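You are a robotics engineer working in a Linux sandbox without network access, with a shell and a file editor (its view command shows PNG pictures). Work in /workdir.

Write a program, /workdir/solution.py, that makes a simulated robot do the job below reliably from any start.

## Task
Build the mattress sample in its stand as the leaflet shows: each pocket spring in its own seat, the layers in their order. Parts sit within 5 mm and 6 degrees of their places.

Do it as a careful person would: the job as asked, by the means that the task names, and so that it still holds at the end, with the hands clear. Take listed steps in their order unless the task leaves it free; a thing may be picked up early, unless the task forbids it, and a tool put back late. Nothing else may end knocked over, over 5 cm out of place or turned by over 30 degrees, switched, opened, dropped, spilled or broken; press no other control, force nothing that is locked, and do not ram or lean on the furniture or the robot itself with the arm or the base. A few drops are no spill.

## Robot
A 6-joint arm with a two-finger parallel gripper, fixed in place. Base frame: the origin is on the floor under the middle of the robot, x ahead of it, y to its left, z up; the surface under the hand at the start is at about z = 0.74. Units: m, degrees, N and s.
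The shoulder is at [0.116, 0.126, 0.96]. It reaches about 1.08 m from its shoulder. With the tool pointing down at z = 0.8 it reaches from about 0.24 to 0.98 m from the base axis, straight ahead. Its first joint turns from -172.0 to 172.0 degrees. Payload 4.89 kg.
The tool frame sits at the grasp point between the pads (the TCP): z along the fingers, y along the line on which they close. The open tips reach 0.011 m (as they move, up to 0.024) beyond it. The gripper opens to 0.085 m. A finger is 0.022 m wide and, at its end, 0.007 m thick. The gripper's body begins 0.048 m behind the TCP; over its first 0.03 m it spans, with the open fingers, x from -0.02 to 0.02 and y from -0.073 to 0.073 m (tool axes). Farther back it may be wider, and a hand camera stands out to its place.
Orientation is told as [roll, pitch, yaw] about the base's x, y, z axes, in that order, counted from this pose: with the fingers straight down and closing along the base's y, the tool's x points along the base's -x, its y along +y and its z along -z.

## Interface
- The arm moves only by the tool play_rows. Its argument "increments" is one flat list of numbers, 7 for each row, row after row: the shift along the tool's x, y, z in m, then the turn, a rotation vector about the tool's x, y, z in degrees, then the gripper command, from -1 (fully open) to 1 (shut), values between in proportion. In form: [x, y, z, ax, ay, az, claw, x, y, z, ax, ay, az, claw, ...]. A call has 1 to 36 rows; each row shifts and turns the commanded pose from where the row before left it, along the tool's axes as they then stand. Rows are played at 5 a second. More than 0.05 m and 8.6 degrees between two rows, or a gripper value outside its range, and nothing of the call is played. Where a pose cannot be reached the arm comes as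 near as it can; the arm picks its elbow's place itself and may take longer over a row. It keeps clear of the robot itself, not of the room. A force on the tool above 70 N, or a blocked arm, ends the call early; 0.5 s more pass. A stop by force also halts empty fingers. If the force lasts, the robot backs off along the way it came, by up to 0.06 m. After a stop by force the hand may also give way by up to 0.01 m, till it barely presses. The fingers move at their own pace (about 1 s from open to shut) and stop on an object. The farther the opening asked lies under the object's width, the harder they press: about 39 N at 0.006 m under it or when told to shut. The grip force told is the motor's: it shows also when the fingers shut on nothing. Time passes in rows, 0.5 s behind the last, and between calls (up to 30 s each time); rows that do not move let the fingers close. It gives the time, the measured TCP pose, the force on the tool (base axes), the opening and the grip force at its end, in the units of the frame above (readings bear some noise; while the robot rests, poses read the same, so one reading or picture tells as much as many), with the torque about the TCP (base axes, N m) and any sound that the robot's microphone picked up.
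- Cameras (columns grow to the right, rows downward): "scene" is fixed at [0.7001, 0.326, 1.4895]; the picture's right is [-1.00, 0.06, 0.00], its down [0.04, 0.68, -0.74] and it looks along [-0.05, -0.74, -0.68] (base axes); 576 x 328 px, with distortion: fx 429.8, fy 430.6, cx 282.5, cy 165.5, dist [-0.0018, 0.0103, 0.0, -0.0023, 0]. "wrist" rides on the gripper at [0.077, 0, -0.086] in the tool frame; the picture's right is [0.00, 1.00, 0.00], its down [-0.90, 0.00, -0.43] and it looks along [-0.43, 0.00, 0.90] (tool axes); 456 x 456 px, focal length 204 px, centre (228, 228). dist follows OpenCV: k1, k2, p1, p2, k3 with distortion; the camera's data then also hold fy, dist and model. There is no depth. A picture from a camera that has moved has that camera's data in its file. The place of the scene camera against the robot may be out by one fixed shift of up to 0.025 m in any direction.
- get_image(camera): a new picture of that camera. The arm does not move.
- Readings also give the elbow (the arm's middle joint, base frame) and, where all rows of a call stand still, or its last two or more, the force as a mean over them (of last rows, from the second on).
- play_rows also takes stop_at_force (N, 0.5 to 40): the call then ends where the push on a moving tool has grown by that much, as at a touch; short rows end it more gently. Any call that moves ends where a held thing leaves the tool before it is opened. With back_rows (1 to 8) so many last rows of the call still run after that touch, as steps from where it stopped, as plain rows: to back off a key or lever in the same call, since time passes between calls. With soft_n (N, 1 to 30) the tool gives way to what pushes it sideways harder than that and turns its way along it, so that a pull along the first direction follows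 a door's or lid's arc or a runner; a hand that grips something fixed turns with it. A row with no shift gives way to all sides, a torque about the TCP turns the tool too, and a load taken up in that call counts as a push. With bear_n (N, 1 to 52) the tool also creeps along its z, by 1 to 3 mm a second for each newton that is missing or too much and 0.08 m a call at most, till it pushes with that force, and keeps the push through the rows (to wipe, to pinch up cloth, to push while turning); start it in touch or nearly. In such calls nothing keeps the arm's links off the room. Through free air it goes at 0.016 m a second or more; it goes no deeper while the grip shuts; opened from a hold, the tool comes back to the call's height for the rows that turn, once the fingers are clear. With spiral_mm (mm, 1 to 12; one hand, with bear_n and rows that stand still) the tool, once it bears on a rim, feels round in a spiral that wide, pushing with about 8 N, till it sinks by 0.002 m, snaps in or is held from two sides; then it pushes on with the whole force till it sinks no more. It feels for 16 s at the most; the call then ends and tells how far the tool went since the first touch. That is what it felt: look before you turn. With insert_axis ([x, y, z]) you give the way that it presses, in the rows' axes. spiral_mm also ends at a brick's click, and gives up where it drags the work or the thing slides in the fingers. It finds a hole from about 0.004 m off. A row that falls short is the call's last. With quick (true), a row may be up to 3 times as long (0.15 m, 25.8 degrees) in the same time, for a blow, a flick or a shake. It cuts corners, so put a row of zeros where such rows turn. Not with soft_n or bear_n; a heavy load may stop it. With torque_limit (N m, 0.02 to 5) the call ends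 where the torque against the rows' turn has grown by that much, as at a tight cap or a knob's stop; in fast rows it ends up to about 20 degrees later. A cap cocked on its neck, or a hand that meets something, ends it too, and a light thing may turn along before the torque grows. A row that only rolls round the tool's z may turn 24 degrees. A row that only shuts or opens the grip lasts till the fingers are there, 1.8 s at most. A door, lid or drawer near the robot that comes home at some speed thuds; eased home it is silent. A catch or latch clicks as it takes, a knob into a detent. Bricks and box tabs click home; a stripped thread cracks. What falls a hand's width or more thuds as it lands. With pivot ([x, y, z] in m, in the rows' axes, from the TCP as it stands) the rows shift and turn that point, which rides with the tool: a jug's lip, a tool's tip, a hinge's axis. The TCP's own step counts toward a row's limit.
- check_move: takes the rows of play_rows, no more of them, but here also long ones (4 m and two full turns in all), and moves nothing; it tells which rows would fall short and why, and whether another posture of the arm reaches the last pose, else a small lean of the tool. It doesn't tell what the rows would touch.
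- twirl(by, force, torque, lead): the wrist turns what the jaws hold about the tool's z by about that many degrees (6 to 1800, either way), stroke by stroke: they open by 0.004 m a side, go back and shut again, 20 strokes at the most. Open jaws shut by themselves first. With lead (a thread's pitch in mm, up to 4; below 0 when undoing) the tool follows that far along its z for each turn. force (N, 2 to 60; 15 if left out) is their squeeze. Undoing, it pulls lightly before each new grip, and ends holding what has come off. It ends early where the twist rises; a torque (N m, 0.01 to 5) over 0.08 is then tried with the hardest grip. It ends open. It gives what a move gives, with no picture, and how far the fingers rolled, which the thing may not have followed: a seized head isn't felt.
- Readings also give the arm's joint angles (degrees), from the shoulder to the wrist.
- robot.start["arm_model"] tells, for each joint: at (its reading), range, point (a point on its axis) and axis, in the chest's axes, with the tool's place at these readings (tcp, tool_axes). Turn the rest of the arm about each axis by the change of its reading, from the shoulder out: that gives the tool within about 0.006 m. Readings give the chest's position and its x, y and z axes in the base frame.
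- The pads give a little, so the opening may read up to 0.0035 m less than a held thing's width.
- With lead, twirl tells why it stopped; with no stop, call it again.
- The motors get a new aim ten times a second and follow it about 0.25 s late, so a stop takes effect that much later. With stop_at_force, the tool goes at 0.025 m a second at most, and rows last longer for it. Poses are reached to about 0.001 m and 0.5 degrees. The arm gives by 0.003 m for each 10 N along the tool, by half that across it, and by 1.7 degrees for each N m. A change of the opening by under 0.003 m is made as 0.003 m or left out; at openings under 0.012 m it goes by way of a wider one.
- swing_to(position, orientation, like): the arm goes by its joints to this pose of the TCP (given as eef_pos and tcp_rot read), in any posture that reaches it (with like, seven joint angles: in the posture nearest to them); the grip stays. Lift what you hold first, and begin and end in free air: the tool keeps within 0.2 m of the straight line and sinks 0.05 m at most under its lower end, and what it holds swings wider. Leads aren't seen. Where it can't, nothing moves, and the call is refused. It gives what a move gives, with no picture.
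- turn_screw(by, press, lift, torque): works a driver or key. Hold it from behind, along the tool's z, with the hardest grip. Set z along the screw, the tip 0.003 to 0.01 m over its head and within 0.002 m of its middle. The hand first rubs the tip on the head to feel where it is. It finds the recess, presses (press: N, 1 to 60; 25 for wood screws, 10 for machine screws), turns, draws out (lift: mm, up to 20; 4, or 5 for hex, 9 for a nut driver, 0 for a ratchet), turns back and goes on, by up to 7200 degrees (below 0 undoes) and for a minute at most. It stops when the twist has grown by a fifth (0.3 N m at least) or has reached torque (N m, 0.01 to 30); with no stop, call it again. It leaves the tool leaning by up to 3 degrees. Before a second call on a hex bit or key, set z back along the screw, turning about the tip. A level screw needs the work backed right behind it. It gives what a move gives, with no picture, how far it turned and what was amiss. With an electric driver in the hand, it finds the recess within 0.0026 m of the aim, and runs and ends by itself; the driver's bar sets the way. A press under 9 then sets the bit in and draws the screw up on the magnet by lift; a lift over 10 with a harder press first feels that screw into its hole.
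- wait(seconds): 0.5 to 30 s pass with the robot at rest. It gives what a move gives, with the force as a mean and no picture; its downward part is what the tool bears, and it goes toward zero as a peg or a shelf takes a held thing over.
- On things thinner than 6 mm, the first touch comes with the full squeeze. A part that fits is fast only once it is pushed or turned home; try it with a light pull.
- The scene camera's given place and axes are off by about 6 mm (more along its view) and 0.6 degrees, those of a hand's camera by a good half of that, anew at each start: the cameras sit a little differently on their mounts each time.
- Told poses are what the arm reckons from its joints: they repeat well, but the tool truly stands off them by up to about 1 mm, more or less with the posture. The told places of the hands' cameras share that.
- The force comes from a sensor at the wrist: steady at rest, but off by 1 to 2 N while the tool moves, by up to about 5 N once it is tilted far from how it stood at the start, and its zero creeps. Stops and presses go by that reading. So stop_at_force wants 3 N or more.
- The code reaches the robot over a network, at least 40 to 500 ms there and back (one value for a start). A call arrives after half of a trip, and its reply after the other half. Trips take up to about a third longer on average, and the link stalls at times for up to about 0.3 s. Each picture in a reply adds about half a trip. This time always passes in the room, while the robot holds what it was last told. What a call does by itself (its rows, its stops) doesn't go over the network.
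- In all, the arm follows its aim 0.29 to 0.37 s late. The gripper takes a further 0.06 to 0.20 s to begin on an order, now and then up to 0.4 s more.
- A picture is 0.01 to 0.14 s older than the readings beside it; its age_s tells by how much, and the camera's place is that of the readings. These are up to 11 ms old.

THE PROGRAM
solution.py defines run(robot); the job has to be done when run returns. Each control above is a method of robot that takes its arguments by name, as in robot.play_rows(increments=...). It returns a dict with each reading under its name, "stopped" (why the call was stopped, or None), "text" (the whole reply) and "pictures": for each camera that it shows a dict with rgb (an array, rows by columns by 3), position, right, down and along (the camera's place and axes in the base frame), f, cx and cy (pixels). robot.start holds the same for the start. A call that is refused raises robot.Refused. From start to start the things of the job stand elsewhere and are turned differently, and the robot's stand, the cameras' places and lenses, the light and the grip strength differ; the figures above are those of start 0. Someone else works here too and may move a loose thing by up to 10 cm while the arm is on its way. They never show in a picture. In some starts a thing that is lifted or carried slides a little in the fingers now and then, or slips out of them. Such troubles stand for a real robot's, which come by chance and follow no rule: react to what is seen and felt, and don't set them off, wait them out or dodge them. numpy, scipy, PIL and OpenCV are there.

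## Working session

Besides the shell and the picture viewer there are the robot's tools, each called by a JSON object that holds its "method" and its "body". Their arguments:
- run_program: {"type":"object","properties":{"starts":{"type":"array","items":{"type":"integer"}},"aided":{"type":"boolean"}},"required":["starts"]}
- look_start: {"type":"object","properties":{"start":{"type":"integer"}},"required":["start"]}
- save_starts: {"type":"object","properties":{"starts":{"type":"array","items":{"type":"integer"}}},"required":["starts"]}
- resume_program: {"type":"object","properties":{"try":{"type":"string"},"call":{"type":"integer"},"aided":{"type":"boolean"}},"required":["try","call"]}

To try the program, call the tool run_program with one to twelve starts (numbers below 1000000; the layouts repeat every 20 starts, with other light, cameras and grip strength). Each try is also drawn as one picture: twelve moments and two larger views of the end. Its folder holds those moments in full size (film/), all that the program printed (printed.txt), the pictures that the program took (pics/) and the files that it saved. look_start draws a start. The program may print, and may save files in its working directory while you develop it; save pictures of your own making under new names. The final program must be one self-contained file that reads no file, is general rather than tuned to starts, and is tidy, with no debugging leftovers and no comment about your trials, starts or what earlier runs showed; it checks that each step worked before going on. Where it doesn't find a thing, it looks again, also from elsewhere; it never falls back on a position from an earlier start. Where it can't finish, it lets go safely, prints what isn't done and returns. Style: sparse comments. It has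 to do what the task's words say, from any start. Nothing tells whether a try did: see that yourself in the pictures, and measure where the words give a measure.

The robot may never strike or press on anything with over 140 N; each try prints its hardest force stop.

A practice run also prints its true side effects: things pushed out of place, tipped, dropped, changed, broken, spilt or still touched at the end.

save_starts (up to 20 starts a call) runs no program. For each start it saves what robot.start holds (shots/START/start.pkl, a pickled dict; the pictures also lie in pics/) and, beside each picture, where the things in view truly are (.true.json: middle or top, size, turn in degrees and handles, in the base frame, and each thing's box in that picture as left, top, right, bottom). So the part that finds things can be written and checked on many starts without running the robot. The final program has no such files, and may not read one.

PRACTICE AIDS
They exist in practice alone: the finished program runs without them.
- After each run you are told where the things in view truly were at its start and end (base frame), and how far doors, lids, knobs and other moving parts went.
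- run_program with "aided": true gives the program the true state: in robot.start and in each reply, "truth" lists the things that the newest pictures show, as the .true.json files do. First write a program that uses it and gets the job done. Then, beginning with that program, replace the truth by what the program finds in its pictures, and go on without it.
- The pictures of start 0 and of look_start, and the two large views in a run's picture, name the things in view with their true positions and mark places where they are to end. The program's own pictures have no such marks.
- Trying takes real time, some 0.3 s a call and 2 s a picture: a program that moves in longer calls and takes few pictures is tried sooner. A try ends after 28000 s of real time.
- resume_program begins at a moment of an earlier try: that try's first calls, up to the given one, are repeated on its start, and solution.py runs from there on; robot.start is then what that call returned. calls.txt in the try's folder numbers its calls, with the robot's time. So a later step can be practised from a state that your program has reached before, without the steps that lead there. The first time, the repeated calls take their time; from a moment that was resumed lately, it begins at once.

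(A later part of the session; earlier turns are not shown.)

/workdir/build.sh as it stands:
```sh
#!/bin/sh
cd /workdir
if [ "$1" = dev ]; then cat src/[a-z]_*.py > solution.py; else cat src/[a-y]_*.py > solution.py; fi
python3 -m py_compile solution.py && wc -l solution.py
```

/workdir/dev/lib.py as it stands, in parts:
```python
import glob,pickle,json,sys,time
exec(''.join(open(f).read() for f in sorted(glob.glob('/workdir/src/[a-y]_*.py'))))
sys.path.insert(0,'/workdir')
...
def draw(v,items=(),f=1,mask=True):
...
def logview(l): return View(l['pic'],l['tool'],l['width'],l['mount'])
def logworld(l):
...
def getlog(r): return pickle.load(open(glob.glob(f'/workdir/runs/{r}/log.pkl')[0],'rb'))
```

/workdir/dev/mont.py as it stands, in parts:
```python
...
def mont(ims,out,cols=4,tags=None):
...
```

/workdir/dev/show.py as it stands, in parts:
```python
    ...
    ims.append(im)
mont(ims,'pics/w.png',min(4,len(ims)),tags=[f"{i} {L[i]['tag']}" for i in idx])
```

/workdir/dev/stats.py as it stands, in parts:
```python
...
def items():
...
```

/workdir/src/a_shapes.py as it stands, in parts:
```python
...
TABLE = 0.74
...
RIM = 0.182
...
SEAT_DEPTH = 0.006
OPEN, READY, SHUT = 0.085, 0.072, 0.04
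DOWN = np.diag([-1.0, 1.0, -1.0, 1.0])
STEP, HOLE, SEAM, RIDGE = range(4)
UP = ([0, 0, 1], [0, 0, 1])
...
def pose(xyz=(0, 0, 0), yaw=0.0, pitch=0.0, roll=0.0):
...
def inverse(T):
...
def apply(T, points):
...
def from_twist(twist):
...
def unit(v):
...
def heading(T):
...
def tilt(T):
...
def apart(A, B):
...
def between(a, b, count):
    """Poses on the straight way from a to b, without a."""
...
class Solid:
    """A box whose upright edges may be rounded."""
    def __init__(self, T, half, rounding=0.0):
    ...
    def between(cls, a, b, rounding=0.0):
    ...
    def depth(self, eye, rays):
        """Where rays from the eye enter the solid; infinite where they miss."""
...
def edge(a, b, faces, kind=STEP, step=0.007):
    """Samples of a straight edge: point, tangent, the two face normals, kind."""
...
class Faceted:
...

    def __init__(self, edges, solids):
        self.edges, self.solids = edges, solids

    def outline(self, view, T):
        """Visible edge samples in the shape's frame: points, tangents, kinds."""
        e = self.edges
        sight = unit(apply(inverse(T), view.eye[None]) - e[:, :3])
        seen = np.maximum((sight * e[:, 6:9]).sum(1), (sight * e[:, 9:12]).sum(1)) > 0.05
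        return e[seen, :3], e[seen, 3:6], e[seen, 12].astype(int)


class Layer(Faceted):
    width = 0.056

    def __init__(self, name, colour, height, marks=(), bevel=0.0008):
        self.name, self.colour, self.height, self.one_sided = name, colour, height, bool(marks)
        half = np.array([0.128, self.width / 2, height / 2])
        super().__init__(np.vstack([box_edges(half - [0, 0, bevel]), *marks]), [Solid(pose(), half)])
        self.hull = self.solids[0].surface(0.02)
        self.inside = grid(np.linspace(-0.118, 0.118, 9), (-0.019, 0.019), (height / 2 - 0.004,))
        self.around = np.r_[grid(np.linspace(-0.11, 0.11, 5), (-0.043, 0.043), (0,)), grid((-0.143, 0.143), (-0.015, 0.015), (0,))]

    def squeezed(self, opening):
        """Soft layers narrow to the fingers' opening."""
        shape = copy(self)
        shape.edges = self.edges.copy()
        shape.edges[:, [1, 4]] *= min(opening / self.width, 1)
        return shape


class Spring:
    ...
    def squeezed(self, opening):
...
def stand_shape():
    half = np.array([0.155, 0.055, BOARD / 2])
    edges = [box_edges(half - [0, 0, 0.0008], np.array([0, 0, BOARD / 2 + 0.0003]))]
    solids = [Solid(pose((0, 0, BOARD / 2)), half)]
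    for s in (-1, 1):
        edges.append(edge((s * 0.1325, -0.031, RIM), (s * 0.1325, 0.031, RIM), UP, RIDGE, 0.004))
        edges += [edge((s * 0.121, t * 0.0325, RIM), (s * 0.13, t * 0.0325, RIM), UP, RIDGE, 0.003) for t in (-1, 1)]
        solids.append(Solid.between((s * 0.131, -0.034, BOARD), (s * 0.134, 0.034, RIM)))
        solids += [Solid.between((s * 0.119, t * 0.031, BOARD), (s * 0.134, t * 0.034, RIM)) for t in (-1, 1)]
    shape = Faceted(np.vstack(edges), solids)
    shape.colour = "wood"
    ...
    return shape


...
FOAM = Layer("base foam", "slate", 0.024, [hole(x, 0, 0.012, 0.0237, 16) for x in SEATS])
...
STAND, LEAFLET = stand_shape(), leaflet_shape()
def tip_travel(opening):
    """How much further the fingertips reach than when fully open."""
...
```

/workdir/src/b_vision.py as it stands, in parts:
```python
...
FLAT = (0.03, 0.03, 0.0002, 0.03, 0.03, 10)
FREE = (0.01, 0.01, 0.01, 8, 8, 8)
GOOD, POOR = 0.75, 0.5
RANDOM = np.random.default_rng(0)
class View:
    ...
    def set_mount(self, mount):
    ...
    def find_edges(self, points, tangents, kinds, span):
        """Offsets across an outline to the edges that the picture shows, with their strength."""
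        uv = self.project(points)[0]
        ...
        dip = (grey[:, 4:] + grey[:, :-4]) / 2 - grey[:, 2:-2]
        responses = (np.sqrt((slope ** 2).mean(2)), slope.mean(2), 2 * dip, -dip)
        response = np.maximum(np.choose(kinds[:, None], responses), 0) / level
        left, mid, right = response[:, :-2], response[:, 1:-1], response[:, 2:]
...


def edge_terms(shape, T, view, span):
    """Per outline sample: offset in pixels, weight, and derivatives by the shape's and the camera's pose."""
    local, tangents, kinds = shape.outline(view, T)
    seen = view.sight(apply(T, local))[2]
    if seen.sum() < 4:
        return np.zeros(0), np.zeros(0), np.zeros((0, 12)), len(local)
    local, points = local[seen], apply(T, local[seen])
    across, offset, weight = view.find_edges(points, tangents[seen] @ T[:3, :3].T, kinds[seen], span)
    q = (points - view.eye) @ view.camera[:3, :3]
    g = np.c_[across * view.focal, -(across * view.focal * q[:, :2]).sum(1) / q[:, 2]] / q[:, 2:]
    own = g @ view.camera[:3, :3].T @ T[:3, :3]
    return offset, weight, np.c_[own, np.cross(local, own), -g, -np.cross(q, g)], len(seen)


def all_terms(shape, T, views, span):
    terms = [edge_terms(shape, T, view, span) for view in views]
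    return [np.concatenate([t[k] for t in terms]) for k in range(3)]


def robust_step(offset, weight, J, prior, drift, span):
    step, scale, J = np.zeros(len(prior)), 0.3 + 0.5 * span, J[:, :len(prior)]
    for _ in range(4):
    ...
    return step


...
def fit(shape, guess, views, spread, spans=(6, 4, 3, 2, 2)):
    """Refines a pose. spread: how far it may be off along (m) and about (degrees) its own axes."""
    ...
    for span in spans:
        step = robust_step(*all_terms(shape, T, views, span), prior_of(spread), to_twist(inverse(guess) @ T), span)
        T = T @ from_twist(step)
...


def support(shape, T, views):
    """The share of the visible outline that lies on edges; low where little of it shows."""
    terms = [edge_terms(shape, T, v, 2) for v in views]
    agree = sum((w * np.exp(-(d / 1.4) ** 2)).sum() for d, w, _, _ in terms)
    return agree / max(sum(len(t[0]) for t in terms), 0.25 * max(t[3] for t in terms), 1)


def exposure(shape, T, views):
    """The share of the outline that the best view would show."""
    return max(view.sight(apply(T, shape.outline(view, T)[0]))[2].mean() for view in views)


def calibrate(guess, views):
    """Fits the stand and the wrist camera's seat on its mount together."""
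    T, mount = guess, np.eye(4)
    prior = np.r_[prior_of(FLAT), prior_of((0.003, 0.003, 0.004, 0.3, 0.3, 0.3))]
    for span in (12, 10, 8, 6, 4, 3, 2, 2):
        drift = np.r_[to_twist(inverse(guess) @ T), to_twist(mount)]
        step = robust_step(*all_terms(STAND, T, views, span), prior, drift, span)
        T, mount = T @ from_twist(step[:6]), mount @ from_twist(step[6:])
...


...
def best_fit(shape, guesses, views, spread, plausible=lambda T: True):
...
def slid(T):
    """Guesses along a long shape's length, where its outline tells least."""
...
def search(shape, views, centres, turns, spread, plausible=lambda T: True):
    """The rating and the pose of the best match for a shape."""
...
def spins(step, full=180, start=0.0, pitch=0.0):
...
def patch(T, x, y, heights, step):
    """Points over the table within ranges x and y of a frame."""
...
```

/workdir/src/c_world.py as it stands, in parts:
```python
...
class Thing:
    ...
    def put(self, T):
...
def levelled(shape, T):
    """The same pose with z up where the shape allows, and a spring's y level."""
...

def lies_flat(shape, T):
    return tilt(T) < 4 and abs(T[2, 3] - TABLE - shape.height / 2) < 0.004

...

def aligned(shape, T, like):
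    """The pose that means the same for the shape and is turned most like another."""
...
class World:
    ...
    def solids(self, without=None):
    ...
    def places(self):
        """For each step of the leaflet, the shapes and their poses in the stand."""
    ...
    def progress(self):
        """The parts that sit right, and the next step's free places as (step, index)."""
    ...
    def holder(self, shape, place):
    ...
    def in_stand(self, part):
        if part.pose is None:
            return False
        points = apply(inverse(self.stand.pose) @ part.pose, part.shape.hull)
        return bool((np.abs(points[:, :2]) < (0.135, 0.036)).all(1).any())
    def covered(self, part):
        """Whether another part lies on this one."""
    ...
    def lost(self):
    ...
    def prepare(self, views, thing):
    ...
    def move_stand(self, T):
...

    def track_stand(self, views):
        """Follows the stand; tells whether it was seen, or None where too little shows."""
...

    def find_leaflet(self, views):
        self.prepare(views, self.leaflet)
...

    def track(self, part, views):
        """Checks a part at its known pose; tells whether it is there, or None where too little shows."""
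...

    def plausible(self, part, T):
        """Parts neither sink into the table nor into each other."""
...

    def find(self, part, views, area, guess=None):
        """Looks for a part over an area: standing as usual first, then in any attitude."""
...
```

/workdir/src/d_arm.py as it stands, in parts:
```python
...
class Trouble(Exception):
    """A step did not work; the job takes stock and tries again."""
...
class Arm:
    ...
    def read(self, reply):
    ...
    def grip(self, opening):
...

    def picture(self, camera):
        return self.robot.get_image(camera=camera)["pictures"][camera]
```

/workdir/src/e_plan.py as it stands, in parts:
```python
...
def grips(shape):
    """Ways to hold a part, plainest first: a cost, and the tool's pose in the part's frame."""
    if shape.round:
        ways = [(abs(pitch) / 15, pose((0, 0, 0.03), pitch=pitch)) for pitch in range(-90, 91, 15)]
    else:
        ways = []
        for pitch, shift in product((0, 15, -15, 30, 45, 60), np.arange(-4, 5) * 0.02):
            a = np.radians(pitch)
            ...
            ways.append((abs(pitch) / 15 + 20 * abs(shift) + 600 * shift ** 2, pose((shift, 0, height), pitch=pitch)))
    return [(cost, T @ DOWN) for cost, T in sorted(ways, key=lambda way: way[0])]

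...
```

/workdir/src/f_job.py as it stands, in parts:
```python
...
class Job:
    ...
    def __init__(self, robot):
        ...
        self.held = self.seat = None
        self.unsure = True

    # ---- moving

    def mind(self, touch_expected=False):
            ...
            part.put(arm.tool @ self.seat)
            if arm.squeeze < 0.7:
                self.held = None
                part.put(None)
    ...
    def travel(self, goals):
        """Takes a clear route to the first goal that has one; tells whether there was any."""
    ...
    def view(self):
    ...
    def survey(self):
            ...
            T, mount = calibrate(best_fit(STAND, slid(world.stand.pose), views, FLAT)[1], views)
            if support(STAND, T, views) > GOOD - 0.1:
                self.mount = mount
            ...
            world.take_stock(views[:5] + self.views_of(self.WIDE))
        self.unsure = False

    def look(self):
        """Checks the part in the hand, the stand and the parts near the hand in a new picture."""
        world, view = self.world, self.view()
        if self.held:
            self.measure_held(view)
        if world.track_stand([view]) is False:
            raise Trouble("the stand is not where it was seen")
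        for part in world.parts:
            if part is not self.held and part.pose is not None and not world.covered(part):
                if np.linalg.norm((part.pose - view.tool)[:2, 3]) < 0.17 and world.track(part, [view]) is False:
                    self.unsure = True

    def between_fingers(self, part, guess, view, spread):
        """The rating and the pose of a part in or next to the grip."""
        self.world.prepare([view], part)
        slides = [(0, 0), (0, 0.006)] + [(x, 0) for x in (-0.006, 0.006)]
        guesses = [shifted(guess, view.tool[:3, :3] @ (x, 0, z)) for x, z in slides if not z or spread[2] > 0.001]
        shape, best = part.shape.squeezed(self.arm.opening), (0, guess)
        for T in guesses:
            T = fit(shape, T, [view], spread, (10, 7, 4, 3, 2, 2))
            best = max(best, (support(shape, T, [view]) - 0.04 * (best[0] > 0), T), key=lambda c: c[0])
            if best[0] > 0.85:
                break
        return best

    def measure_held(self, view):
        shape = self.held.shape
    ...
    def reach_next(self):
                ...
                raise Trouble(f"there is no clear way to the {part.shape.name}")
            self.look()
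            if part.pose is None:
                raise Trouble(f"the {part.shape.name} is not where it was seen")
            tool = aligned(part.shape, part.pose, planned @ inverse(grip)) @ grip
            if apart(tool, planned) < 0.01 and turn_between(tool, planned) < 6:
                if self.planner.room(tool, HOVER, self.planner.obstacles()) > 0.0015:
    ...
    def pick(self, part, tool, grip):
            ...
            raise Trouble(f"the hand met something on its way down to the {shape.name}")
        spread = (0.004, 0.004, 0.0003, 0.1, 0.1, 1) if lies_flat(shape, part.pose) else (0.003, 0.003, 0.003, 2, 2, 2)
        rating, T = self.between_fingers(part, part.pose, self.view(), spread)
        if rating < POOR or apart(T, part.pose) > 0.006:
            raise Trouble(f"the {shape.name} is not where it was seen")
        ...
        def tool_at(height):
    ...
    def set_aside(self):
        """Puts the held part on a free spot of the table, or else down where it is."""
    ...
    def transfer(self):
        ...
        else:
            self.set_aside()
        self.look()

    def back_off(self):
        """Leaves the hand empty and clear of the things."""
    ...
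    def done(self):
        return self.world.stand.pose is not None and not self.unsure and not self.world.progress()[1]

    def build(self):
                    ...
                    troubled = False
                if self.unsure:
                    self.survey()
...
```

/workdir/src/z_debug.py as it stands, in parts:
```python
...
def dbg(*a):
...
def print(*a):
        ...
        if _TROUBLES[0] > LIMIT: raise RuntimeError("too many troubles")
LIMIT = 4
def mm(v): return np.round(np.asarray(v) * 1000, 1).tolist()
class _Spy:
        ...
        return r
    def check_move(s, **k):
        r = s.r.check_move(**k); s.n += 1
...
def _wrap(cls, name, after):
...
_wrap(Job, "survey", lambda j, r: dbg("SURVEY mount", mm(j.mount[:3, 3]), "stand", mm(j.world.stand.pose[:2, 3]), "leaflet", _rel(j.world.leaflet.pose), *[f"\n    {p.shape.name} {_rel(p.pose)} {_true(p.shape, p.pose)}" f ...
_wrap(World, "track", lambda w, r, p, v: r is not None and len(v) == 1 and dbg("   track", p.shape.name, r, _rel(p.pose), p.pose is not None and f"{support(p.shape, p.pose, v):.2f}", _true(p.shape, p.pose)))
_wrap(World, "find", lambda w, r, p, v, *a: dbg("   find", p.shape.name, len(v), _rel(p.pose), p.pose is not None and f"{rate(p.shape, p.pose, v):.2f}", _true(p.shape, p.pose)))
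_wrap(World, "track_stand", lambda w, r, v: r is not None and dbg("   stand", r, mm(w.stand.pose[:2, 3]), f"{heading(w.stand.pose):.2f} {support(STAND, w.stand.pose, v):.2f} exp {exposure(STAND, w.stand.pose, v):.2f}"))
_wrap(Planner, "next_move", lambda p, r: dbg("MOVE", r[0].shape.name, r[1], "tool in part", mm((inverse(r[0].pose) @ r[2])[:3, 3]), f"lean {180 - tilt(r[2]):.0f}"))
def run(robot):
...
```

```bash
cd /workdir && cat > dev/ed.py <<'EOF'
def sub(f,a,b):
    s=open(f).read(); assert s.count(a)==1,(f,s.count(a),a); open(f,'w').write(s.replace(a,b))
def block(f,start,end,new):
    s=open(f).read(); i=s.index(start); j=s.index(end,i+1) if end else len(s); open(f,'w').write(s[:i]+new+s[j:])
A,B,C,D,E,F,Z=['/workdir/src/'+x for x in('a_shapes.py','b_vision.py','c_world.py','d_arm.py','e_plan.py','f_job.py','z_debug.py')]
EOF
python3 - <<'EOF'
from dev.ed import *
sub(A,'0.085, 0.072, 0.04','0.085, 0.072, 0.032')
block(A,'    def __init__(self, edges, solids):','class Layer','''    def __init__(self, edges, solids):
        self.edges, self.solids = edges, solids

    def outline(self, view, T):
        """Visible edge samples in the shape's frame: points, tangents, kinds."""
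        e, eye = self.edges, apply(inverse(T), view.eye[None])[0]
        sight = unit(eye - e[:, :3])
        seen = np.maximum((sight * e[:, 6:9]).sum(1), (sight * e[:, 9:12]).sum(1)) > 0.05
        for solid in self.solids[1:]:
            seen &= solid.depth(eye, e[:, :3] - eye) > 0.97
        return e[seen, :3], e[seen, 3:6], e[seen, 12].astype(int)


''')
block(B,'def edge_terms','def robust_step','''def edge_terms(shape, T, view, span):
    """Per open outline sample: offset in pixels, weight, derivatives by the shape's and the camera's pose, tangent."""
    local, tangents, kinds = shape.outline(view, T)
    seen = view.sight(apply(T, local))[2]
    if seen.sum() < 4:
        return np.zeros(0), np.zeros(0), np.zeros((0, 12)), np.zeros((0, 3))
    local, tangents, points = local[seen], tangents[seen], apply(T, local[seen])
    across, offset, weight = view.find_edges(points, tangents @ T[:3, :3].T, kinds[seen], span)
    q = (points - view.eye) @ view.camera[:3, :3]
    g = np.c_[across * view.focal, -(across * view.focal * q[:, :2]).sum(1) / q[:, 2]] / q[:, 2:]
    own = g @ view.camera[:3, :3].T @ T[:3, :3]
    return offset, weight, np.c_[own, np.cross(local, own), -g, -np.cross(q, g)], tangents


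def all_terms(shape, T, views, span):
    return [np.concatenate(column) for column in zip(*(edge_terms(shape, T, view, span) for view in views))]


''')
sub(B,'''def robust_step(offset, weight, J, prior, drift, span):
    step, scale, J =''','''def robust_step(terms, prior, drift, span):
    offset, weight, J, _ = terms
    step, scale, J =''')
sub(B,'robust_step(*all_terms(shape','robust_step(all_terms(shape')
sub(B,'robust_step(*all_terms(STAND','robust_step(all_terms(STAND')
block(B,'def support','def calibrate','''def support(shape, T, views):
    """How well the open outline lies on edges, lengthwise and crosswise alike; low where little of it shows."""
    offset, weight, _, tangents = all_terms(shape, T, views, 2)
    if not len(offset):
        return 0.0
    agree = weight * np.exp(-(offset / 1.4) ** 2)
    lengthwise = (np.abs(tangents[:, 0]) > 0.9) | shape.round
    shares = [agree[group].mean() for group in (lengthwise, ~lengthwise) if group.sum() >= 10] or [0.0]
    return np.prod(shares) ** (1 / len(shares)) * min(len(offset) / (0.25 * len(shape.outline(views[0], T)[0]) + 1), 1)


def exposure(shape, T, views):
    """The share of the outline that the best view would show."""
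    return max(view.sight(apply(T, shape.outline(view, T)[0]))[2].sum() / max(len(shape.outline(view, T)[0]), 1) for view in views)


''')
EOF
cat > dev/t_st.py <<'EOF'
from dev.lib import *
for r in ('009_start2','009_start3','009_start4','009_start17'):
    L=getlog(r); 
    W=logworld(L[1]); V=[logview(l) for l in L[1:6]]
    for v in V: v.set_mount(np.eye(4))
    W.prepare(V,W.stand); G=best_fit(STAND,slid(W.stand.pose),V,FLAT); S,M=calibrate(G[1],V)
    print(r,'pre',round(G[0],2),'cal',round(support(STAND,S,V),2),S[:2,3]*1000,M[:3,3]*1000,L[6]['mount'][:3,3]*1000,[t['centre'][:2] for t in L[1]['truth'] if 'stand' in t['name']])
    rows=[]
    for i,l in enumerate(L):
        if not l['tag'].startswith('look') or (r=='009_start3' and i>26): continue
        W=logworld(l); W.stand.put(S); v=logview(l); v.set_mount(M)
        # true poses as occluders
        W.prepare([v],W.stand); e=exposure(STAND,S,[v])
        if e<.2: continue
        out=[]
        for dx in (0,.005,.012,.03):
            T=fit(STAND,S@pose((dx,0,0)),[v],(.001,.001,.0002,.03,.03,.3),(2,2)); out.append(support(STAND,T,[v]))
            if dx==0: d=(inverse(S)@T)[:2,3]*1000
        rows.append(f"{i}:{l['tag'][5:8]} e{e:.2f} {np.round(out,2)} {d.round(1)}")
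    print('\n'.join('   '.join(rows[k:k+3]) for k in range(0,len(rows),3)))
EOF
python3 -m dev.t_st
```

```text
009_start2 pre 0.66 cal 0.92 [ 508.34 -438.94] [ 0.08 -2.33 -2.56] [ 0.05 -2.41 -2.54] [[0.509, -0.438]]
6:rea e0.45 [0.51 0.27 0.23 0.1 ] [-0.4 -0.4]   13:rea e0.47 [0.61 0.59 0.31 0.52] [ 0.2 -0.2]   15:ins e0.29 [0.93 0.11 0.71 0.64] [-0.1 -0. ]
25:rea e0.47 [0.74 0.75 0.76 0.77] [-0. -0.]   32:rea e0.46 [0.76 0.79 0.77 0.76] [0.  0.1]   43:rea e0.46 [0.75 0.75 0.75 0.74] [ 0.  -0.3]
45:ins e0.28 [0.98 0.75 0.71 0.64] [-0.2 -0.9]   48:tra e0.63 [0.96 0.95 0.95 0.94] [ 0.3 -0.5]   49:rea e0.44 [0.86 0.86 0.86 0.86] [ 0.  -1.6]
51:ins e0.61 [0.76 0.1  0.15 0.09] [ 0.4 -0.1]   52:ins e0.37 [0.97 0.97 0.97 0.97] [-0.  -0.8]   54:tra e0.66 [0.91 0.04 0.07 0.15] [-0.1 -0.6]
55:rea e0.35 [0.95 0.57 0.51 0.56] [-0.  -1.3]   57:ins e0.49 [0.87 0.14 0.08 0.73] [-0.8 -0. ]   58:ins e0.38 [0.97 0.97 0.97 0.97] [ 0.  -0.4]
60:tra e0.57 [0.99 0.97 0.97 0.08] [ 0.1 -0.5]   61:rea e0.45 [0.9  0.74 0.05 0.39] [-0.7 -1.7]   63:ins e0.53 [0.88 0.4  0.05 0.27] [-0.5  0. ]
64:ins e0.32 [0.97 0.96 0.87 0.78] [-0.  -0.7]   66:tra e0.64 [0.97 0.49 0.05 0.84] [-0.5 -0.5]   67:rea e0.40 [0.84 0.81 0.8  0.45] [-0.9 -1.9]
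69:ins e0.47 [0.93 0.4  0.16 0.45] [-0.2 -0.1]   70:ins e0.45 [0.92 0.46 0.06 0.17] [-0.1 -0.7]   72:tra e0.72 [0.95 0.38 0.3  0.42] [-0.3 -0.5]
73:rea e0.45 [0.47 0.44 0.17 0.31] [ 0.4 -0. ]   84:tra e0.46 [0.95 0.65 0.   0.  ] [ 0.  -0.3]   85:rea e0.50 [0.97 0.   0.4  0.  ] [0. 0.]
009_start3 pre 0.63 cal 0.92 [ 473.46 -403.55] [ 1.77 -1.45 -1.8 ] [ 1.77 -1.53 -1.82] [[0.474, -0.403]]
8:ins e0.28 [0.98 0.   0.25 0.3 ] [0.2 0.1]   11:tra e0.63 [0.94 0.94 0.91 0.86] [-0.4 -0.3]   12:rea e0.67 [0.91 0.74 0.59 0.67] [ 1. -1.]
14:ins e0.55 [0.93 0.52 0.42 0.29] [-0.   0.1]   15:ins e0.45 [0.97 0.45 0.26 0.17] [-0.2 -0.5]   17:tra e0.85 [0.95 0.59 0.45 0.33] [ 0.1 -0.3]
18:rea e0.32 [0.36 0.4  0.5  0.63] [-0.3  0.2]   20:ins e0.49 [0.89 0.63 0.76 0.77] [-0.4 -0. ]   21:ins e0.38 [0.98 0.98 0.98 0.98] [ 0.  -0.7]
23:tra e0.60 [0.99 0.97 0.99 0.13] [ 0.  -0.4]   24:rea e0.36 [0.87 0.63 0.43 0.4 ] [ 0.3 -1.4]   26:ins e0.53 [0.89 0.43 0.4  0.15] [ 0.2 -0.4]
009_start4 pre 0.65 cal 0.88 [570.55  99.2 ] [-2.97 -3.96 -2.07] [-2.96 -4.01 -2.11] [[0.57, 0.1]]
8:ins e0.28 [0.98 0.   0.21 0.34] [0.2 0.3]   17:rea e0.51 [0.8  0.65 0.54 0.59] [-0.1  0.7]   19:ins e0.28 [0.89 0.   0.23 0.26] [-0.3 -0.4]
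22:tra e0.62 [0.96 0.95 0.94 0.89] [-0.2 -0.3]   23:rea e0.52 [0.88 0.61 0.43 0.55] [ 0.7 -0.7]   25:ins e0.55 [0.91 0.55 0.38 0.38] [-0.2  0.4]
26:ins e0.48 [0.88 0.43 0.23 0.23] [-0.3 -0.4]   28:tra e0.84 [0.95 0.51 0.38 0.36] [-0.2 -0.2]   29:rea e0.46 [0.91 0.75 0.59 0.64] [ 0.8 -0.7]
31:ins e0.54 [0.9  0.52 0.35 0.33] [-0.  0.]   34:tra e0.76 [0.96 0.38 0.19 0.32] [-0.3 -0.2]   35:rea e0.29 [0.93 0.83 0.63 0.37] [ 0.2 -1. ]
37:ins e0.43 [0.9  0.45 0.35 0.32] [ 0.5 -0.1]   40:tra e0.55 [0.98 0.97 0.94 0.87] [-0.2 -0.2]   41:rea e0.39 [0.96 0.96 0.94 0.87] [ 0.  -1.4]
43:ins e0.45 [0.9  0.8  0.77 0.75] [ 0.5 -0.7]   46:tra e0.64 [0.98 0.15 0.18 0.27] [ 0.2 -0.3]   66:tra e0.66 [0.99 0.06 0.   0.  ] [-0.1 -0.4]
67:rea e0.75 [0.89 0.79 0.46 0.45] [0.4 0.2]   74:rea e0.58 [0.97 0.   0.3  0.  ] [ 0.4 -0.1]
009_start17 pre 0.6 cal 0.92 [569.71   0.82] [-2.65  2.21 -0.35] [-2.68  2.15 -0.4 ] [[0.57, 0.0]]
8:ins e0.20 [0.8  0.   0.23 0.27] [0.  0.2]   11:tra e0.63 [0.96 0.95 0.93 0.88] [-0.2 -0.3]   12:rea e0.60 [0.86 0.86 0.85 0.46] [-0.3 -0.8]
14:ins e0.53 [0.94 0.53 0.39 0.32] [-0.1  0.2]   15:ins e0.45 [0.87 0.53 0.3  0.22] [0.  0.1]   17:tra e0.84 [0.96 0.6  0.48 0.4 ] [-0.2 -0.4]
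18:rea e0.45 [0.92 0.78 0.64 0.74] [ 1. -1.]   20:ins e0.53 [0.9  0.49 0.36 0.42] [ 0.3 -0. ]   23:tra e0.77 [0.96 0.32 0.4  0.44] [-0.1 -0.1]
24:rea e0.37 [0.97 0.21 0.69 0.83] [-0.5 -1.1]   26:ins e0.42 [0.91 0.46 0.44 0.32] [ 0.4 -0.5]   29:tra e0.57 [0.98 0.97 0.95 0.9 ] [-0.2 -0.3]
30:rea e0.43 [0.89 0.41 0.58 0.55] [-0.3 -1. ]   32:ins e0.38 [0.83 0.82 0.8  0.81] [-0.1 -0.6]   33:ins e0.35 [0.95 0.95 0.95 0.95] [ 0.  -0.4]
35:ins e0.42 [0.99 0.99 0.98 0.98] [-0.  -0.2]   36:ins e0.35 [0.95 0.96 0.95 0.95] [ 0.  -0.3]   38:tra e0.67 [0.96 0.42 0.43 0.88] [-0.4 -0. ]
56:rea e0.66 [0.94 0.21 0.1  0.25] [ 1.2 -0.2]   59:tra e0.50 [0.87 0.44 0.37 0.52] [1.1 0.1]   65:rea e0.55 [0.77 0.55 0.49 0.51] [0.5 0.2]
67:ins e0.51 [0.93 0.53 0.44 0.27] [ 0.1 -0.8]   68:ins e0.45 [0.89 0.48 0.28 0.2 ] [ 0.1 -0.1]   70:tra e0.76 [0.95 0.54 0.42 0.33] [ 0.  -0.4]
71:rea e0.49 [0.95 0.55 0.42 0.52] [ 0.6 -1.1]   73:ins e0.51 [0.88 0.5  0.34 0.35] [ 0.2 -0.3]   76:tra e0.73 [0.92 0.33 0.33 0.46] [-0.1 -0.2]
82:rea e0.51 [0.98 0.3  0.43 0.5 ] [ 0.2 -1.8]   85:tra e0.40 [0.92 0.91 0.4  0.41] [-0.3 -0.6]   86:rea e0.40 [0.99 0.61 0.49 0.52] [ 0.6 -0.9]
88:ins e0.37 [0.9  0.42 0.4  0.33] [ 0.5 -0.6]   91:tra e0.57 [0.97 0.98 0.95 0.89] [-0.1 -0.1]   92:rea e0.20 [0.73 0.48 0.11 0.06] [ 1.6 -0.1]
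97:tra e0.70 [0.96 0.2  0.48 0.14] [ 0.2 -0.2]   98:rea e0.61 [0.91 0.22 0.64 0.  ] [ 0.3 -0.3]   111:tra e0.34 [0.85 0.87 0.85 0.84] [ 0.  -0.7]
112:rea e0.36 [0.91 0.91 0.92 0.44] [ 0.  -0.9]   117:tra e0.64 [0.97 0.11 0.41 0.  ] [ 0.3 -0.3]   118:rea e0.84 [0.85 0.55 0.59 0.44] [ 1.2 -0.2]
123:tra e0.37 [0.99 0.57 0.   0.  ] [-0.1  0. ]   124:rea e0.63 [0.89 0.69 0.52 0.38] [-0.6 -0.2]
```

```bash
cd /workdir && python3 - <<'EOF'
from dev.ed import *
sub(A,'STEP, HOLE, SEAM, RIDGE = range(4)','STEP, HOLE, SEAM, RIDGE, CONTOUR = range(5)')
sub(A,'''        seen = np.maximum((sight * e[:, 6:9]).sum(1), (sight * e[:, 9:12]).sum(1)) > 0.05
''','''        facing = np.sort([(sight * e[:, 6:9]).sum(1), (sight * e[:, 9:12]).sum(1)], axis=0)
        seen = (facing[1] > 0.05) & ((facing[0] < 0) | (e[:, 12] != CONTOUR))
''')
sub(A,'''        solids.append(Solid.between((s * 0.131, -0.034''','''        edges += [edge((s * x, t * 0.034, 0.06), (s * x, t * 0.034, RIM), ([s * side, 0, 0], [0, t, 0]), CONTOUR, 0.01)
                  for t in (-1, 1) for x, side in ((0.134, 1), (0.119, -1))]
        solids.append(Solid.between((s * 0.131, -0.034''')
sub(B,'''        responses = (np.sqrt((slope ** 2).mean(2)), slope.mean(2), 2 * dip, -dip)
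''','''        contrast = np.sqrt((slope ** 2).mean(2))
        responses = (contrast, slope.mean(2), 2 * dip, -dip, contrast)
''')
EOF
cat > dev/t_st2.py <<'EOF'
from dev.lib import *
ims=[]
for r in ('009_start2','009_start3','009_start4','009_start17'):
    L=getlog(r); 
    W=logworld(L[6]); S=W.stand.pose; M=L[6]['mount']
    R={}
    for i,l in enumerate(L[:26]):
        if i==0: continue
        W=logworld(l if i>5 else L[6]); W.stand.put(S); v=logview(l); v.set_mount(M); W.prepare([v],W.stand)
        p,t,k=STAND.outline(v,S); seen=v.sight(apply(S,p))[2]
        d,w,J,_=edge_terms(STAND,S,v,3)
        if not len(d): continue
        p,k=p[seen],k[seen]
        for key,m,col in (('out',(k==CONTOUR)&(abs(p[:,0])>.13),0),('tip',(k==CONTOUR)&(abs(p[:,0])<.13),0)):
            m=m&(w>.5)
            gx=J[m,0]*np.sign(p[m,0]); gy=J[m,1]*np.sign(p[m,1])
            R.setdefault(key,[]).append(np.c_[gx,gy,d[m]])
        if r=='009_start3' and i in(2,4,8,14): ims.append(draw(v,[(STAND,S)],1,False))
    for key,a in R.items():
        a=np.vstack(a); x=np.linalg.lstsq(a[:,:2],a[:,2],rcond=None)[0]
        for _ in range(5):
            w=1/(1+((a[:,2]-a[:,:2]@x)/.7)**2); x=np.linalg.lstsq(a[:,:2]*w[:,None],a[:,2]*w,rcond=None)[0]
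        print(r,key,len(a),x*1000,np.median(abs(a[:,2]-a[:,:2]@x)))
mont(ims,'pics/w.png')
EOF
python3 -m dev.t_st2
```

```text
009_start2 out 109 [-0.38 -1.06] 0.14506991065725083
009_start2 tip 283 [ 0.48 -0.98] 0.23114704570681832
009_start3 out 109 [-0.93 -1.21] 0.21372555334494314
009_start3 tip 184 [-0.33 -1.28] 0.30057275635599123
009_start4 out 97 [-1.21 -0.83] 0.21058627777220362
009_start4 tip 223 [-0.01 -1.27] 0.32675663020822066
009_start17 out 118 [-0.94 -1.02] 0.19639455021085572
009_start17 tip 233 [ 0.04 -1.06] 0.19776954037868932
```

View /workdir/pics/w.png

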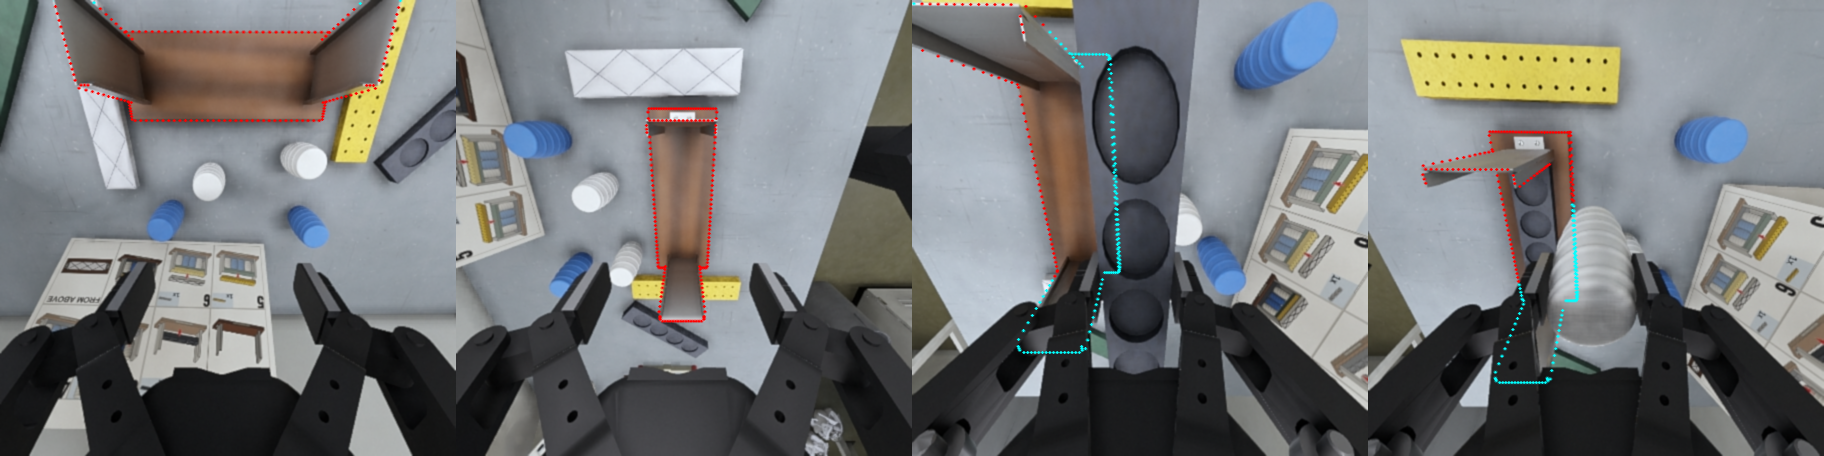

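```bash
cd /workdir && sed -i 's/0\.1325/0.132/g; s/0\.0325/0.032/g; s/0\.134, 1/0.133, 1/; s/s \* 0\.134/s * 0.133/g; s/t \* 0\.034/t * 0.033/g; s/-0\.034, BOARD), (s \* 0.133, 0\.034/-0.033, BOARD), (s * 0.133, 0.033/' src/a_shapes.py && sed -n '/def stand_shape/,/return shape/p' src/a_shapes.py && python3 - <<'EOF'
from dev.ed import *
sub(B,'GOOD, POOR = 0.75, 0.5','GOOD, FAIR, POOR = 0.75, 0.62, 0.5')
sub(B,'FREE = (','SNUG = (0.001, 0.001, 0.0002, 0.03, 0.03, 0.4)\nLOOSE = (0.003, 0.003, 0.003, 2, 2, 2)\nFREE = (')
block(C,'    def track_stand','    def find_leaflet','''    def stand_stays(self, view):
        self.prepare([view], self.stand)
        T = fit(STAND, self.stand.pose, [view], SNUG, (2, 2))
        return exposure(STAND, T, [view]) < 0.25 or support(STAND, T, [view]) > POOR

    def track_stand(self, views):
        """Follows the stand in views from several sides; tells whether it was seen."""
        self.prepare(views, self.stand)
        rating, T = best_fit(STAND, [self.stand.pose], views, FLAT)
        if rating < GOOD:
            rating, T = search(STAND, views, patch(T, (-0.15, 0.15), (-0.15, 0.15), (0,), 0.008), spins(4), FLAT)
        if rating > FAIR:
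            self.move_stand(T)
        return rating > FAIR

''')
block(C,'    def track(self','    def plausible','''    def resting(self, part):
        """The part's pose set exactly level, if it stands on the table or in its place, and its play there."""
        if tilt(part.pose) < 4 and abs(part.pose[2, 3] - TABLE - part.shape.height / 2) < 0.004:
            return pose((*part.pose[:2, 3], TABLE + part.shape.height / 2), heading(part.pose)), FLAT
        for shape, place in sum(self.places(), []):
            if self.holder(shape, place) is part:
                return pose((*part.pose[:2, 3], place[2, 3]), heading(part.pose)), SNUG
        return part.pose, LOOSE

    def track(self, part, views):
        """Checks a part at its known pose; tells whether it is there, or None where too little shows."""
        self.prepare(views, part)
        shape, (guess, play) = part.shape, self.resting(part)
        if exposure(shape, guess, views) < 0.45:
            return None
        T = fit(shape, guess, views, play, (2, 2) if play is SNUG else (6, 4, 3, 2, 2))
        rating = support(shape, T, views)
        if rating < GOOD:
            free = fit(shape, guess, views, LOOSE)
            rating, T = max((rating, T), (support(shape, free, views) - 0.15, free), key=lambda c: c[0])
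        if rating < FAIR or not self.plausible(part, T):
            return False
        part.put(levelled(shape, T))
        return True

    def take_stock(self, views):
        """Checks the known things in views from several sides, and searches them for the others."""
        if self.leaflet.pose is None:
            self.find_leaflet(views)
        for part in self.parts[::-1]:
            if part.pose is not None and self.track(part, views) is False:
                part.put(None)
        area = patch(self.stand.pose, (-0.75, 0.75), (-0.4, 0.55), (0,), 0.008)
        for part in sorted(self.lost(), key=lambda p: (p.shape.colour == "white", p.shape.round)):
            self.find(part, views, area)

''')
block(C,'    def find(self',None,'''    def find(self, part, views, area):
        """Looks for a part where it last was, then over an area: standing as usual first, then in any attitude."""
        self.prepare(views, part)
        shape, plausible = part.shape, lambda T: self.plausible(part, T)
        attitudes = [(area + [0, 0, shape.height / 2], spins(180 if shape.round else 4), FLAT)]
        if shape.round:
            attitudes.append((area + [0, 0, shape.width / 2], spins(8, pitch=90), (0.0005, 0.02, 0.02, 10, 2, 0.1)))
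        space = np.vstack([area[RANDOM.random(len(area)) < 0.5] + [0, 0, h] for h in np.arange(0.012, 0.22, 0.009)])
        turns = from_twist(np.c_[np.zeros((3000, 3)), Rotation.random(3000, random_state=0).as_rotvec()])
        best = best_fit(shape, [] if part.last_seen is None else [part.last_seen], views, LOOSE, plausible)
        for centres, turns, spread in attitudes + [(space, turns, FREE)]:
            best = max(best, search(shape, views, centres, turns, spread, plausible), key=lambda c: c[0])
            if best[0] > GOOD:
                break
        part.put(levelled(shape, best[1]) if best[0] > POOR else None)
''')
block(C,'def lies_flat','def aligned','')
block(E,'        for pitch, shift in product','    return [(cost, T @ DOWN)','''        for pitch, shift in product((0, 15, -15, 30, 45, 60), (0, -0.012, -0.025, -0.04, -0.06, -0.08, 0.02, 0.04, 0.06, 0.08)):
            a = np.radians(pitch)
            height = (0.011 + tip_travel(SHUT)) * np.cos(a) + 0.011 * abs(np.sin(a)) + 0.001 - shape.height / 2
            T = pose((shift, 0, height), pitch=pitch)
            ends = apply(inverse(T @ DOWN), np.array([[-0.128, 0, shape.height / 2], [0.128, 0, shape.height / 2]]))
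            sight = np.degrees(np.arctan2(ends[:, 0] - 0.077, ends[:, 2] + 0.086))
            blind = shape is not FOAM and not ((sight < 19) & (sight > -57)).any()
            ways.append((abs(pitch) / 15 + 20 * abs(shift) + 600 * shift ** 2 + 3 * blind, T))
''')
sub(E,'"""Ways to hold a part, plainest first: a cost, and the tool\'s pose in the part\'s frame."""','''"""Ways to hold a part, plainest first: a cost, and the tool's pose in the part's frame.

    The wrist camera should see a seat or an end of a held layer.
    """''')
block(F,'    def look(self)','    def measure_held','''    def look(self):
        """Checks the part in the hand and those near it in a new picture."""
        world, view = self.world, self.view()
        if self.held:
            self.measure_held(view)
        for part in world.parts:
            if part is not self.held and part.pose is not None and not world.covered(part):
                if np.linalg.norm((part.pose - view.tool)[:2, 3]) < 0.17 and world.track(part, [view]) is False:
                    self.doubts.append(part)
        return view

    def between_fingers(self, part, guess, view, spread):
        """The rating and the pose of a part in or next to the grip."""
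        self.world.prepare([view], part)
        shape, best = part.shape.squeezed(self.arm.opening), (0, guess)
        others = [pose((0, 0, 0.007)), pose((0.006, 0, 0)), pose((-0.006, 0, 0)), pose(pitch=8), pose(pitch=-8)]
        for number, change in enumerate([pose()] + others * bool(self.held)):
            T = fit(shape, view.tool @ change @ inverse(view.tool) @ guess, [view], spread, (10, 7, 4, 3, 2, 2))
            best = max(best, (support(shape, T, [view]) - 0.08 * (number > 0), T), key=lambda c: c[0])
            if best[0] > GOOD:
                break
        return best

''')
sub(F,'''            if part.pose is None:
                raise Trouble(f"the {part.shape.name} is not where it was seen")
            tool = al''','''            if self.doubts:
                raise Trouble(f"the {self.doubts[0].shape.name} is not where it was seen")
            tool = al''')
sub(F,'''        spread = (0.004, 0.004, 0.0003, 0.1, 0.1, 1) if lies_flat(shape, part.pose) else (0.003, 0.003, 0.003, 2, 2, 2)
        rating, T = self.between_fingers(part, part.pose, self.view(), spread)
        if rating < POOR or apart(T, part.pose) > 0.006:''','''        guess, play = self.world.resting(part)
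        rating, T = self.between_fingers(part, guess, self.view(), LOOSE if play is LOOSE else (0.003, 0.003, 0.0003, 0.1, 0.1, 1))
        if rating < POOR or apart(T, guess) > 0.006:''')
sub(F,'''        if arm.squeeze < 0.7:
            raise Trouble(f"the fingers closed''','''        if not arm.holds():
            raise Trouble(f"the fingers closed''')
sub(F,'''            if arm.squeeze < 0.7:
                self.held = None''','''            if not arm.holds():
                self.held = None''')
sub(D,'''    def picture(''','''    def holds(self):
        """Soft parts push back only weakly, so a low reading is taken again."""
        if self.squeeze < 1:
            self.squeeze = self.robot.wait(seconds=0.5)["grasp_force"]
        return self.squeeze >= 1

    def picture(''')
sub(F,'''        self.look()
        headroom = self.planner.headroom(part, target, slot)
        if not self.travel([tool_at(headroom)]):
            return False
''','''        if not self.world.stand_stays(self.look()):
            raise Trouble("the stand is not where it was seen")
        headroom = self.planner.headroom(part, target, slot)
        if any(map(self.world.in_stand, self.doubts)) or slot not in self.world.progress()[1]:
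            raise Trouble("a part in the stand has shifted")
        if not self.travel([tool_at(headroom)]):
            return False
''')
sub(F,'''        else:
            self.set_aside()
        self.look()
''','''        else:
            self.unsure = bool(slot)
            self.set_aside()
        self.look()
''')
sub(F,'        self.unsure = True\n\n    # ---- moving','        self.unsure, self.doubts = True, []\n\n    # ---- moving')
sub(F,'        self.unsure = False\n','        self.unsure, self.doubts = False, []\n')
sub(F,'''        return self.world.stand.pose is not None and not self.unsure and not self.world.progress()[1]
''','''        return not self.world.progress()[1]
''')
sub(F,'                if self.unsure:','                if self.unsure or self.doubts:')
sub(F,'support(STAND, T, views) > GOOD - 0.1','support(STAND, T, views) > GOOD')
sub(Z,'''_wrap(Planner, "next''','''_wrap(World, "stand_stays", lambda w, r, v: dbg("   stays", r, f"{support(STAND, w.stand.pose, [v]):.2f} exp {exposure(STAND, w.stand.pose, [v]):.2f}"))
_wrap(Planner, "next''')
sub(Z,'r is not None and len(v) == 1 and dbg','r is not None and (len(v) == 1 or not r) and dbg')
sub(Z,'    def check_move','''    def wait(s, **k):
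        r = s.r.wait(**k); s.n += 1; dbg("   wait", r["width"], r["grasp_force"]); return r
    def check_move''')
sub(Z,'LIMIT = 4','LIMIT = 6')
EOF
./build.sh dev; python3 -m dev.t_st | grep cal; cat dev/t_plan.py; time python3 -m dev.t_plan 2>&1 | tail -30
```

```text
def stand_shape():
    half = np.array([0.155, 0.055, BOARD / 2])
    edges = [box_edges(half - [0, 0, 0.0008], np.array([0, 0, BOARD / 2 + 0.0003]))]
    solids = [Solid(pose((0, 0, BOARD / 2)), half)]
    for s in (-1, 1):
        edges.append(edge((s * 0.132, -0.031, RIM), (s * 0.132, 0.031, RIM), UP, RIDGE, 0.004))
        edges += [edge((s * 0.121, t * 0.032, RIM), (s * 0.13, t * 0.032, RIM), UP, RIDGE, 0.003) for t in (-1, 1)]
        edges += [edge((s * x, t * 0.033, 0.06), (s * x, t * 0.033, RIM), ([s * side, 0, 0], [0, t, 0]), CONTOUR, 0.01)
                  for t in (-1, 1) for x, side in ((0.133, 1), (0.119, -1))]
        solids.append(Solid.between((s * 0.131, -0.033, BOARD), (s * 0.133, 0.033, RIM)))
        solids += [Solid.between((s * 0.119, t * 0.031, BOARD), (s * 0.133, t * 0.033, RIM)) for t in (-1, 1)]
    shape = Faceted(np.vstack(edges), solids)
    shape.colour = "wood"
    shape.inside = np.r_[grid(np.linspace(-0.14, 0.14, 9), (-0.043, 0.043), (BOARD,)), grid((-0.06, 0, 0.06), (0,), (BOARD,))]
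    shape.around = np.r_[grid(np.linspace(-0.13, 0.13, 5), (-0.08, 0.08), (BOARD,)), grid((-0.18, 0.18), (-0.03, 0.03), (BOARD,))]
    return shape
1441 solution.py
009_start2 pre 0.65 cal 0.89 [ 508.43 -439.  ] [-0.03 -1.91 -2.29] [ 0.05 -2.41 -2.54] [[0.509, -0.438]]
009_start3 pre 0.59 cal 0.89 [ 473.46 -403.57] [ 1.54 -0.82 -1.65] [ 1.77 -1.53 -1.82] [[0.474, -0.403]]
009_start4 pre 0.64 cal 0.85 [570.73  99.23] [-3.03 -3.58 -1.69] [-2.96 -4.01 -2.11] [[0.57, 0.1]]
009_start17 pre 0.61 cal 0.9 [569.76   0.92] [-2.73  2.55  0.  ] [-2.68  2.15 -0.4 ] [[0.57, 0.0]]
from dev.lib import *
class Rb:
    def __init__(s,st): s.start=st
def world_of(s):
    d={};springs=[]
    for c in('scene','wrist'):
        for t in json.load(open(f'shots/{s}/pics/000_{c}.true.json'))['things']:
            if t['name']=='pocket spring':
                if all(np.linalg.norm(np.subtract(t['centre'],u['centre']))>.01 for u in springs): springs.append(t)
            elif t['name']=='leaflet': d.setdefault('leaf',[]).append(t)
            else: d[t['name']]=t
    extra={1:((.57,.15),90),5:((.05,-.57),0),18:((.51,-.368),45),19:((.51,-.438),45)}
    S=true_pose(d['sample stand']) if 'sample stand' in d else pose((*extra[s][0],.74),extra[s][1])
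    W=World();W.move_stand(S);S=W.stand.pose
    d.setdefault('leaf',[]).append(dict(centre=list(apply(S,np.array([[0,.39,0]]))[0]),yaw=heading(S),far=1))
    t=min([t for t in d['leaf'] if np.linalg.norm(np.array(t['centre'])-S[:3,3])<.5][:1],key=lambda t:np.linalg.norm(np.array(t['centre'])-S[:3,3]));c=pose(t['centre'][:2]+[.74],t['yaw'])
    if (c[:3,1]@c[:3,3])<0:c=c@pose(yaw=180)
    W.leaflet.put(c@pose((0,-.0965,0)))
    for p in W.parts:
        t=(springs.pop(0) if springs else None) if p.shape.round else d.get(p.shape.name)
        p.put(true_pose(t) if t else S@pose((.1*len(W.lost())-.3,-.15,p.shape.height/2)))
    return W
if __name__=='__main__':
  for s in map(int,sys.argv[1:]) if sys.argv[1:] else range(20):
    st=pickle.load(open(f'shots/{s}/start.pkl','rb'));A=Arm(Rb(st));W=world_of(s);P=Planner(A,W)
    m,r,_=A.posture(A.tool[None]); assert abs(r[0]-st['joint angles'][6])<1
    out=[];T0=time.time()
    for k in range(14):
        if not W.progress()[1]:break
        t0=time.time()
        try: part,slot,tool=P.next_move()
        except Trouble as e: out.append('FAIL');break
        ok=next(P.routes(A.tool,raised(tool,HOVER)),None) is not None
        seat=inverse(tool)@part.pose
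        if part.shape.round: seat=inverse(tool)@min(P.variants(part.shape,part.pose),key=lambda T:turn_between(T@DOWN,tool))
        c,target=min(P.landings(part,seat,slot,P.targets(part,slot)),key=lambda t:t[0])
        g=inverse(seat)
        out.append('%s%s%s(p%d,s%d,r%.0f,%.0fs)'%(part.shape.colour[0],'' if slot else '*','' if ok else '!noroute',round(np.degrees(np.arcsin(-g[0,2]))),round(g[0,3]*1000),P.room(tool,HOVER,P.obstacles())*1000,time.time()-t0))
        part.put(target);A.tool=raised(target@g,HOVER)
    print(s,' '.join(out).replace('p0,s0,','').replace(',0s',''))
Traceback (most recent call last):
  File "/workdir/dev/t_plan.py", line 31, in <module>
    try: part,slot,tool=P.next_move()
         ^^^^^^^^^^^^^^
ValueError: too many values to unpack (expected 3)
real	0m1.097s
user	0m1.269s
sys	0m0.024s
```

```bash
cd /workdir && sed -i 's/support(STAND, T, views) > GOOD/support(STAND, T, views) > FAIR/' src/f_job.py && sed -i 's/try: part,slot,tool=P.next_move()/try: part,slot,tool,_=P.next_move()/' dev/t_plan.py && ./build.sh dev; time python3 -m dev.t_plan 2>&1 | tail -30; nproc
```

```text
1441 solution.py
0 s(r8,1s) w(r9) b(r9) b(r9) w(r9) g(p0,s25,r8,1s) y(p0,s-25,r8) w(p0,s25,r8)
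1 s(r8) w(r8) b(r9) b(r9) w(r9) g(p0,s-25,r8,1s) y(p0,s25,r8,1s) w(p0,s-25,r8)
2 s(r8,1s) w(r9) b(r9) b(r9) w(r9) g(p0,s-25,r8,1s) y(p0,s-25,r8) w(p0,s-25,r8)
3 s(r8,1s) w(r9) b(r9) b(r9) w(r9) g(p0,s25,r8,1s) y(p0,s25,r8,1s) w(p0,s40,r8,1s)
4 s(r8,1s) w(r9) b(r9) b(r9) w(r9) g(p0,s25,r8) y(p0,s25,r8) w(p0,s25,r8,1s)
5 s(r8,1s) w(r8) b(r9) b(p15,s0,r9) w(p30,s0,r9,1s) g(p-30,s0,r8,1s) y(p0,s-25,r8) w(p30,s0,r8,1s)
6 s(r8,1s) w(r9) b(r9) b(r9) w(r9) g(p0,s25,r8) y(p0,s25,r8) w(p0,s25,r8)
7 s(r8,1s) w(r9) b(r9) b(r9) w(r9) g(p0,s25,r8) y(p0,s-25,r8) w(p0,s25,r8)
8 s(r8,1s) w(r9) b(r8) b(r9) w(r9) g(p0,s25,r8,1s) y(p0,s25,r8) w(p0,s25,r8,1s)
9 s(r8,1s) w(r9) b(r9) b(r9) w(p-15,s0,r9,1s) g(p-45,s-60,r8,2s) y(p0,s40,r8,1s) w(p30,s0,r8,1s)
10 s(r8,1s) w(r9) b(r9) b(r9) w(r9,1s) g(p0,s25,r8) y(p0,s-60,r5,1s) w(p0,s25,r8,1s)
11 s(r8,1s) w(r9) b(r9) b(r9) w(r9) g(p0,s25,r8,1s) y(p0,s-25,r8,1s) w(p0,s-25,r8)
12 s(r8,1s) w(r9) b(r9) b(r9,1s) w(r9) g(p0,s25,r8) y(p0,s-25,r8) w(p0,s25,r8,1s)
13 s(r8,1s) w(r8) b(r9) b(r9) w(r9) g(p0,s25,r8,1s) y(p15,s-12,r7,1s) w(p0,s25,r8,1s)
14 s(r8,1s) w(r9) b(r9) b(r9) w(p-15,s0,r9,1s) g(p15,s0,r8,1s) y(p0,s25,r8,1s) w(p45,s0,r6,1s)
15 s(r8) w(r9) b(r9) b(r9) w(r9) g(p30,s20,r8,1s) y(p0,s-25,r8) w(p30,s0,r8,1s)
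16 s(r8,1s) w(r9) b(r9) b(r9) w(r9) g(p0,s25,r8) y(p0,s-25,r8,1s) w(p0,s-25,r6,1s)
17 s(r8,1s) w(r9) b(r9) b(r9) w(r9) g(p0,s25,r8,1s) y(p0,s-25,r8,1s) w(p0,s-25,r8,1s)
18 s(r8,1s) w(r9) b(r9) b(r9) w(r9) g(p0,s-25,r8) y(p0,s25,r8,1s) w(p0,s-25,r8,1s)
19 s(r8,1s) w(r9) b(r9) b(r9) w(r9) g(p0,s-25,r8) y(p0,s25,r8) w(p0,s25,r8,1s)
2
real	1m24.872s
user	1m23.974s
sys	0m0.655s
```

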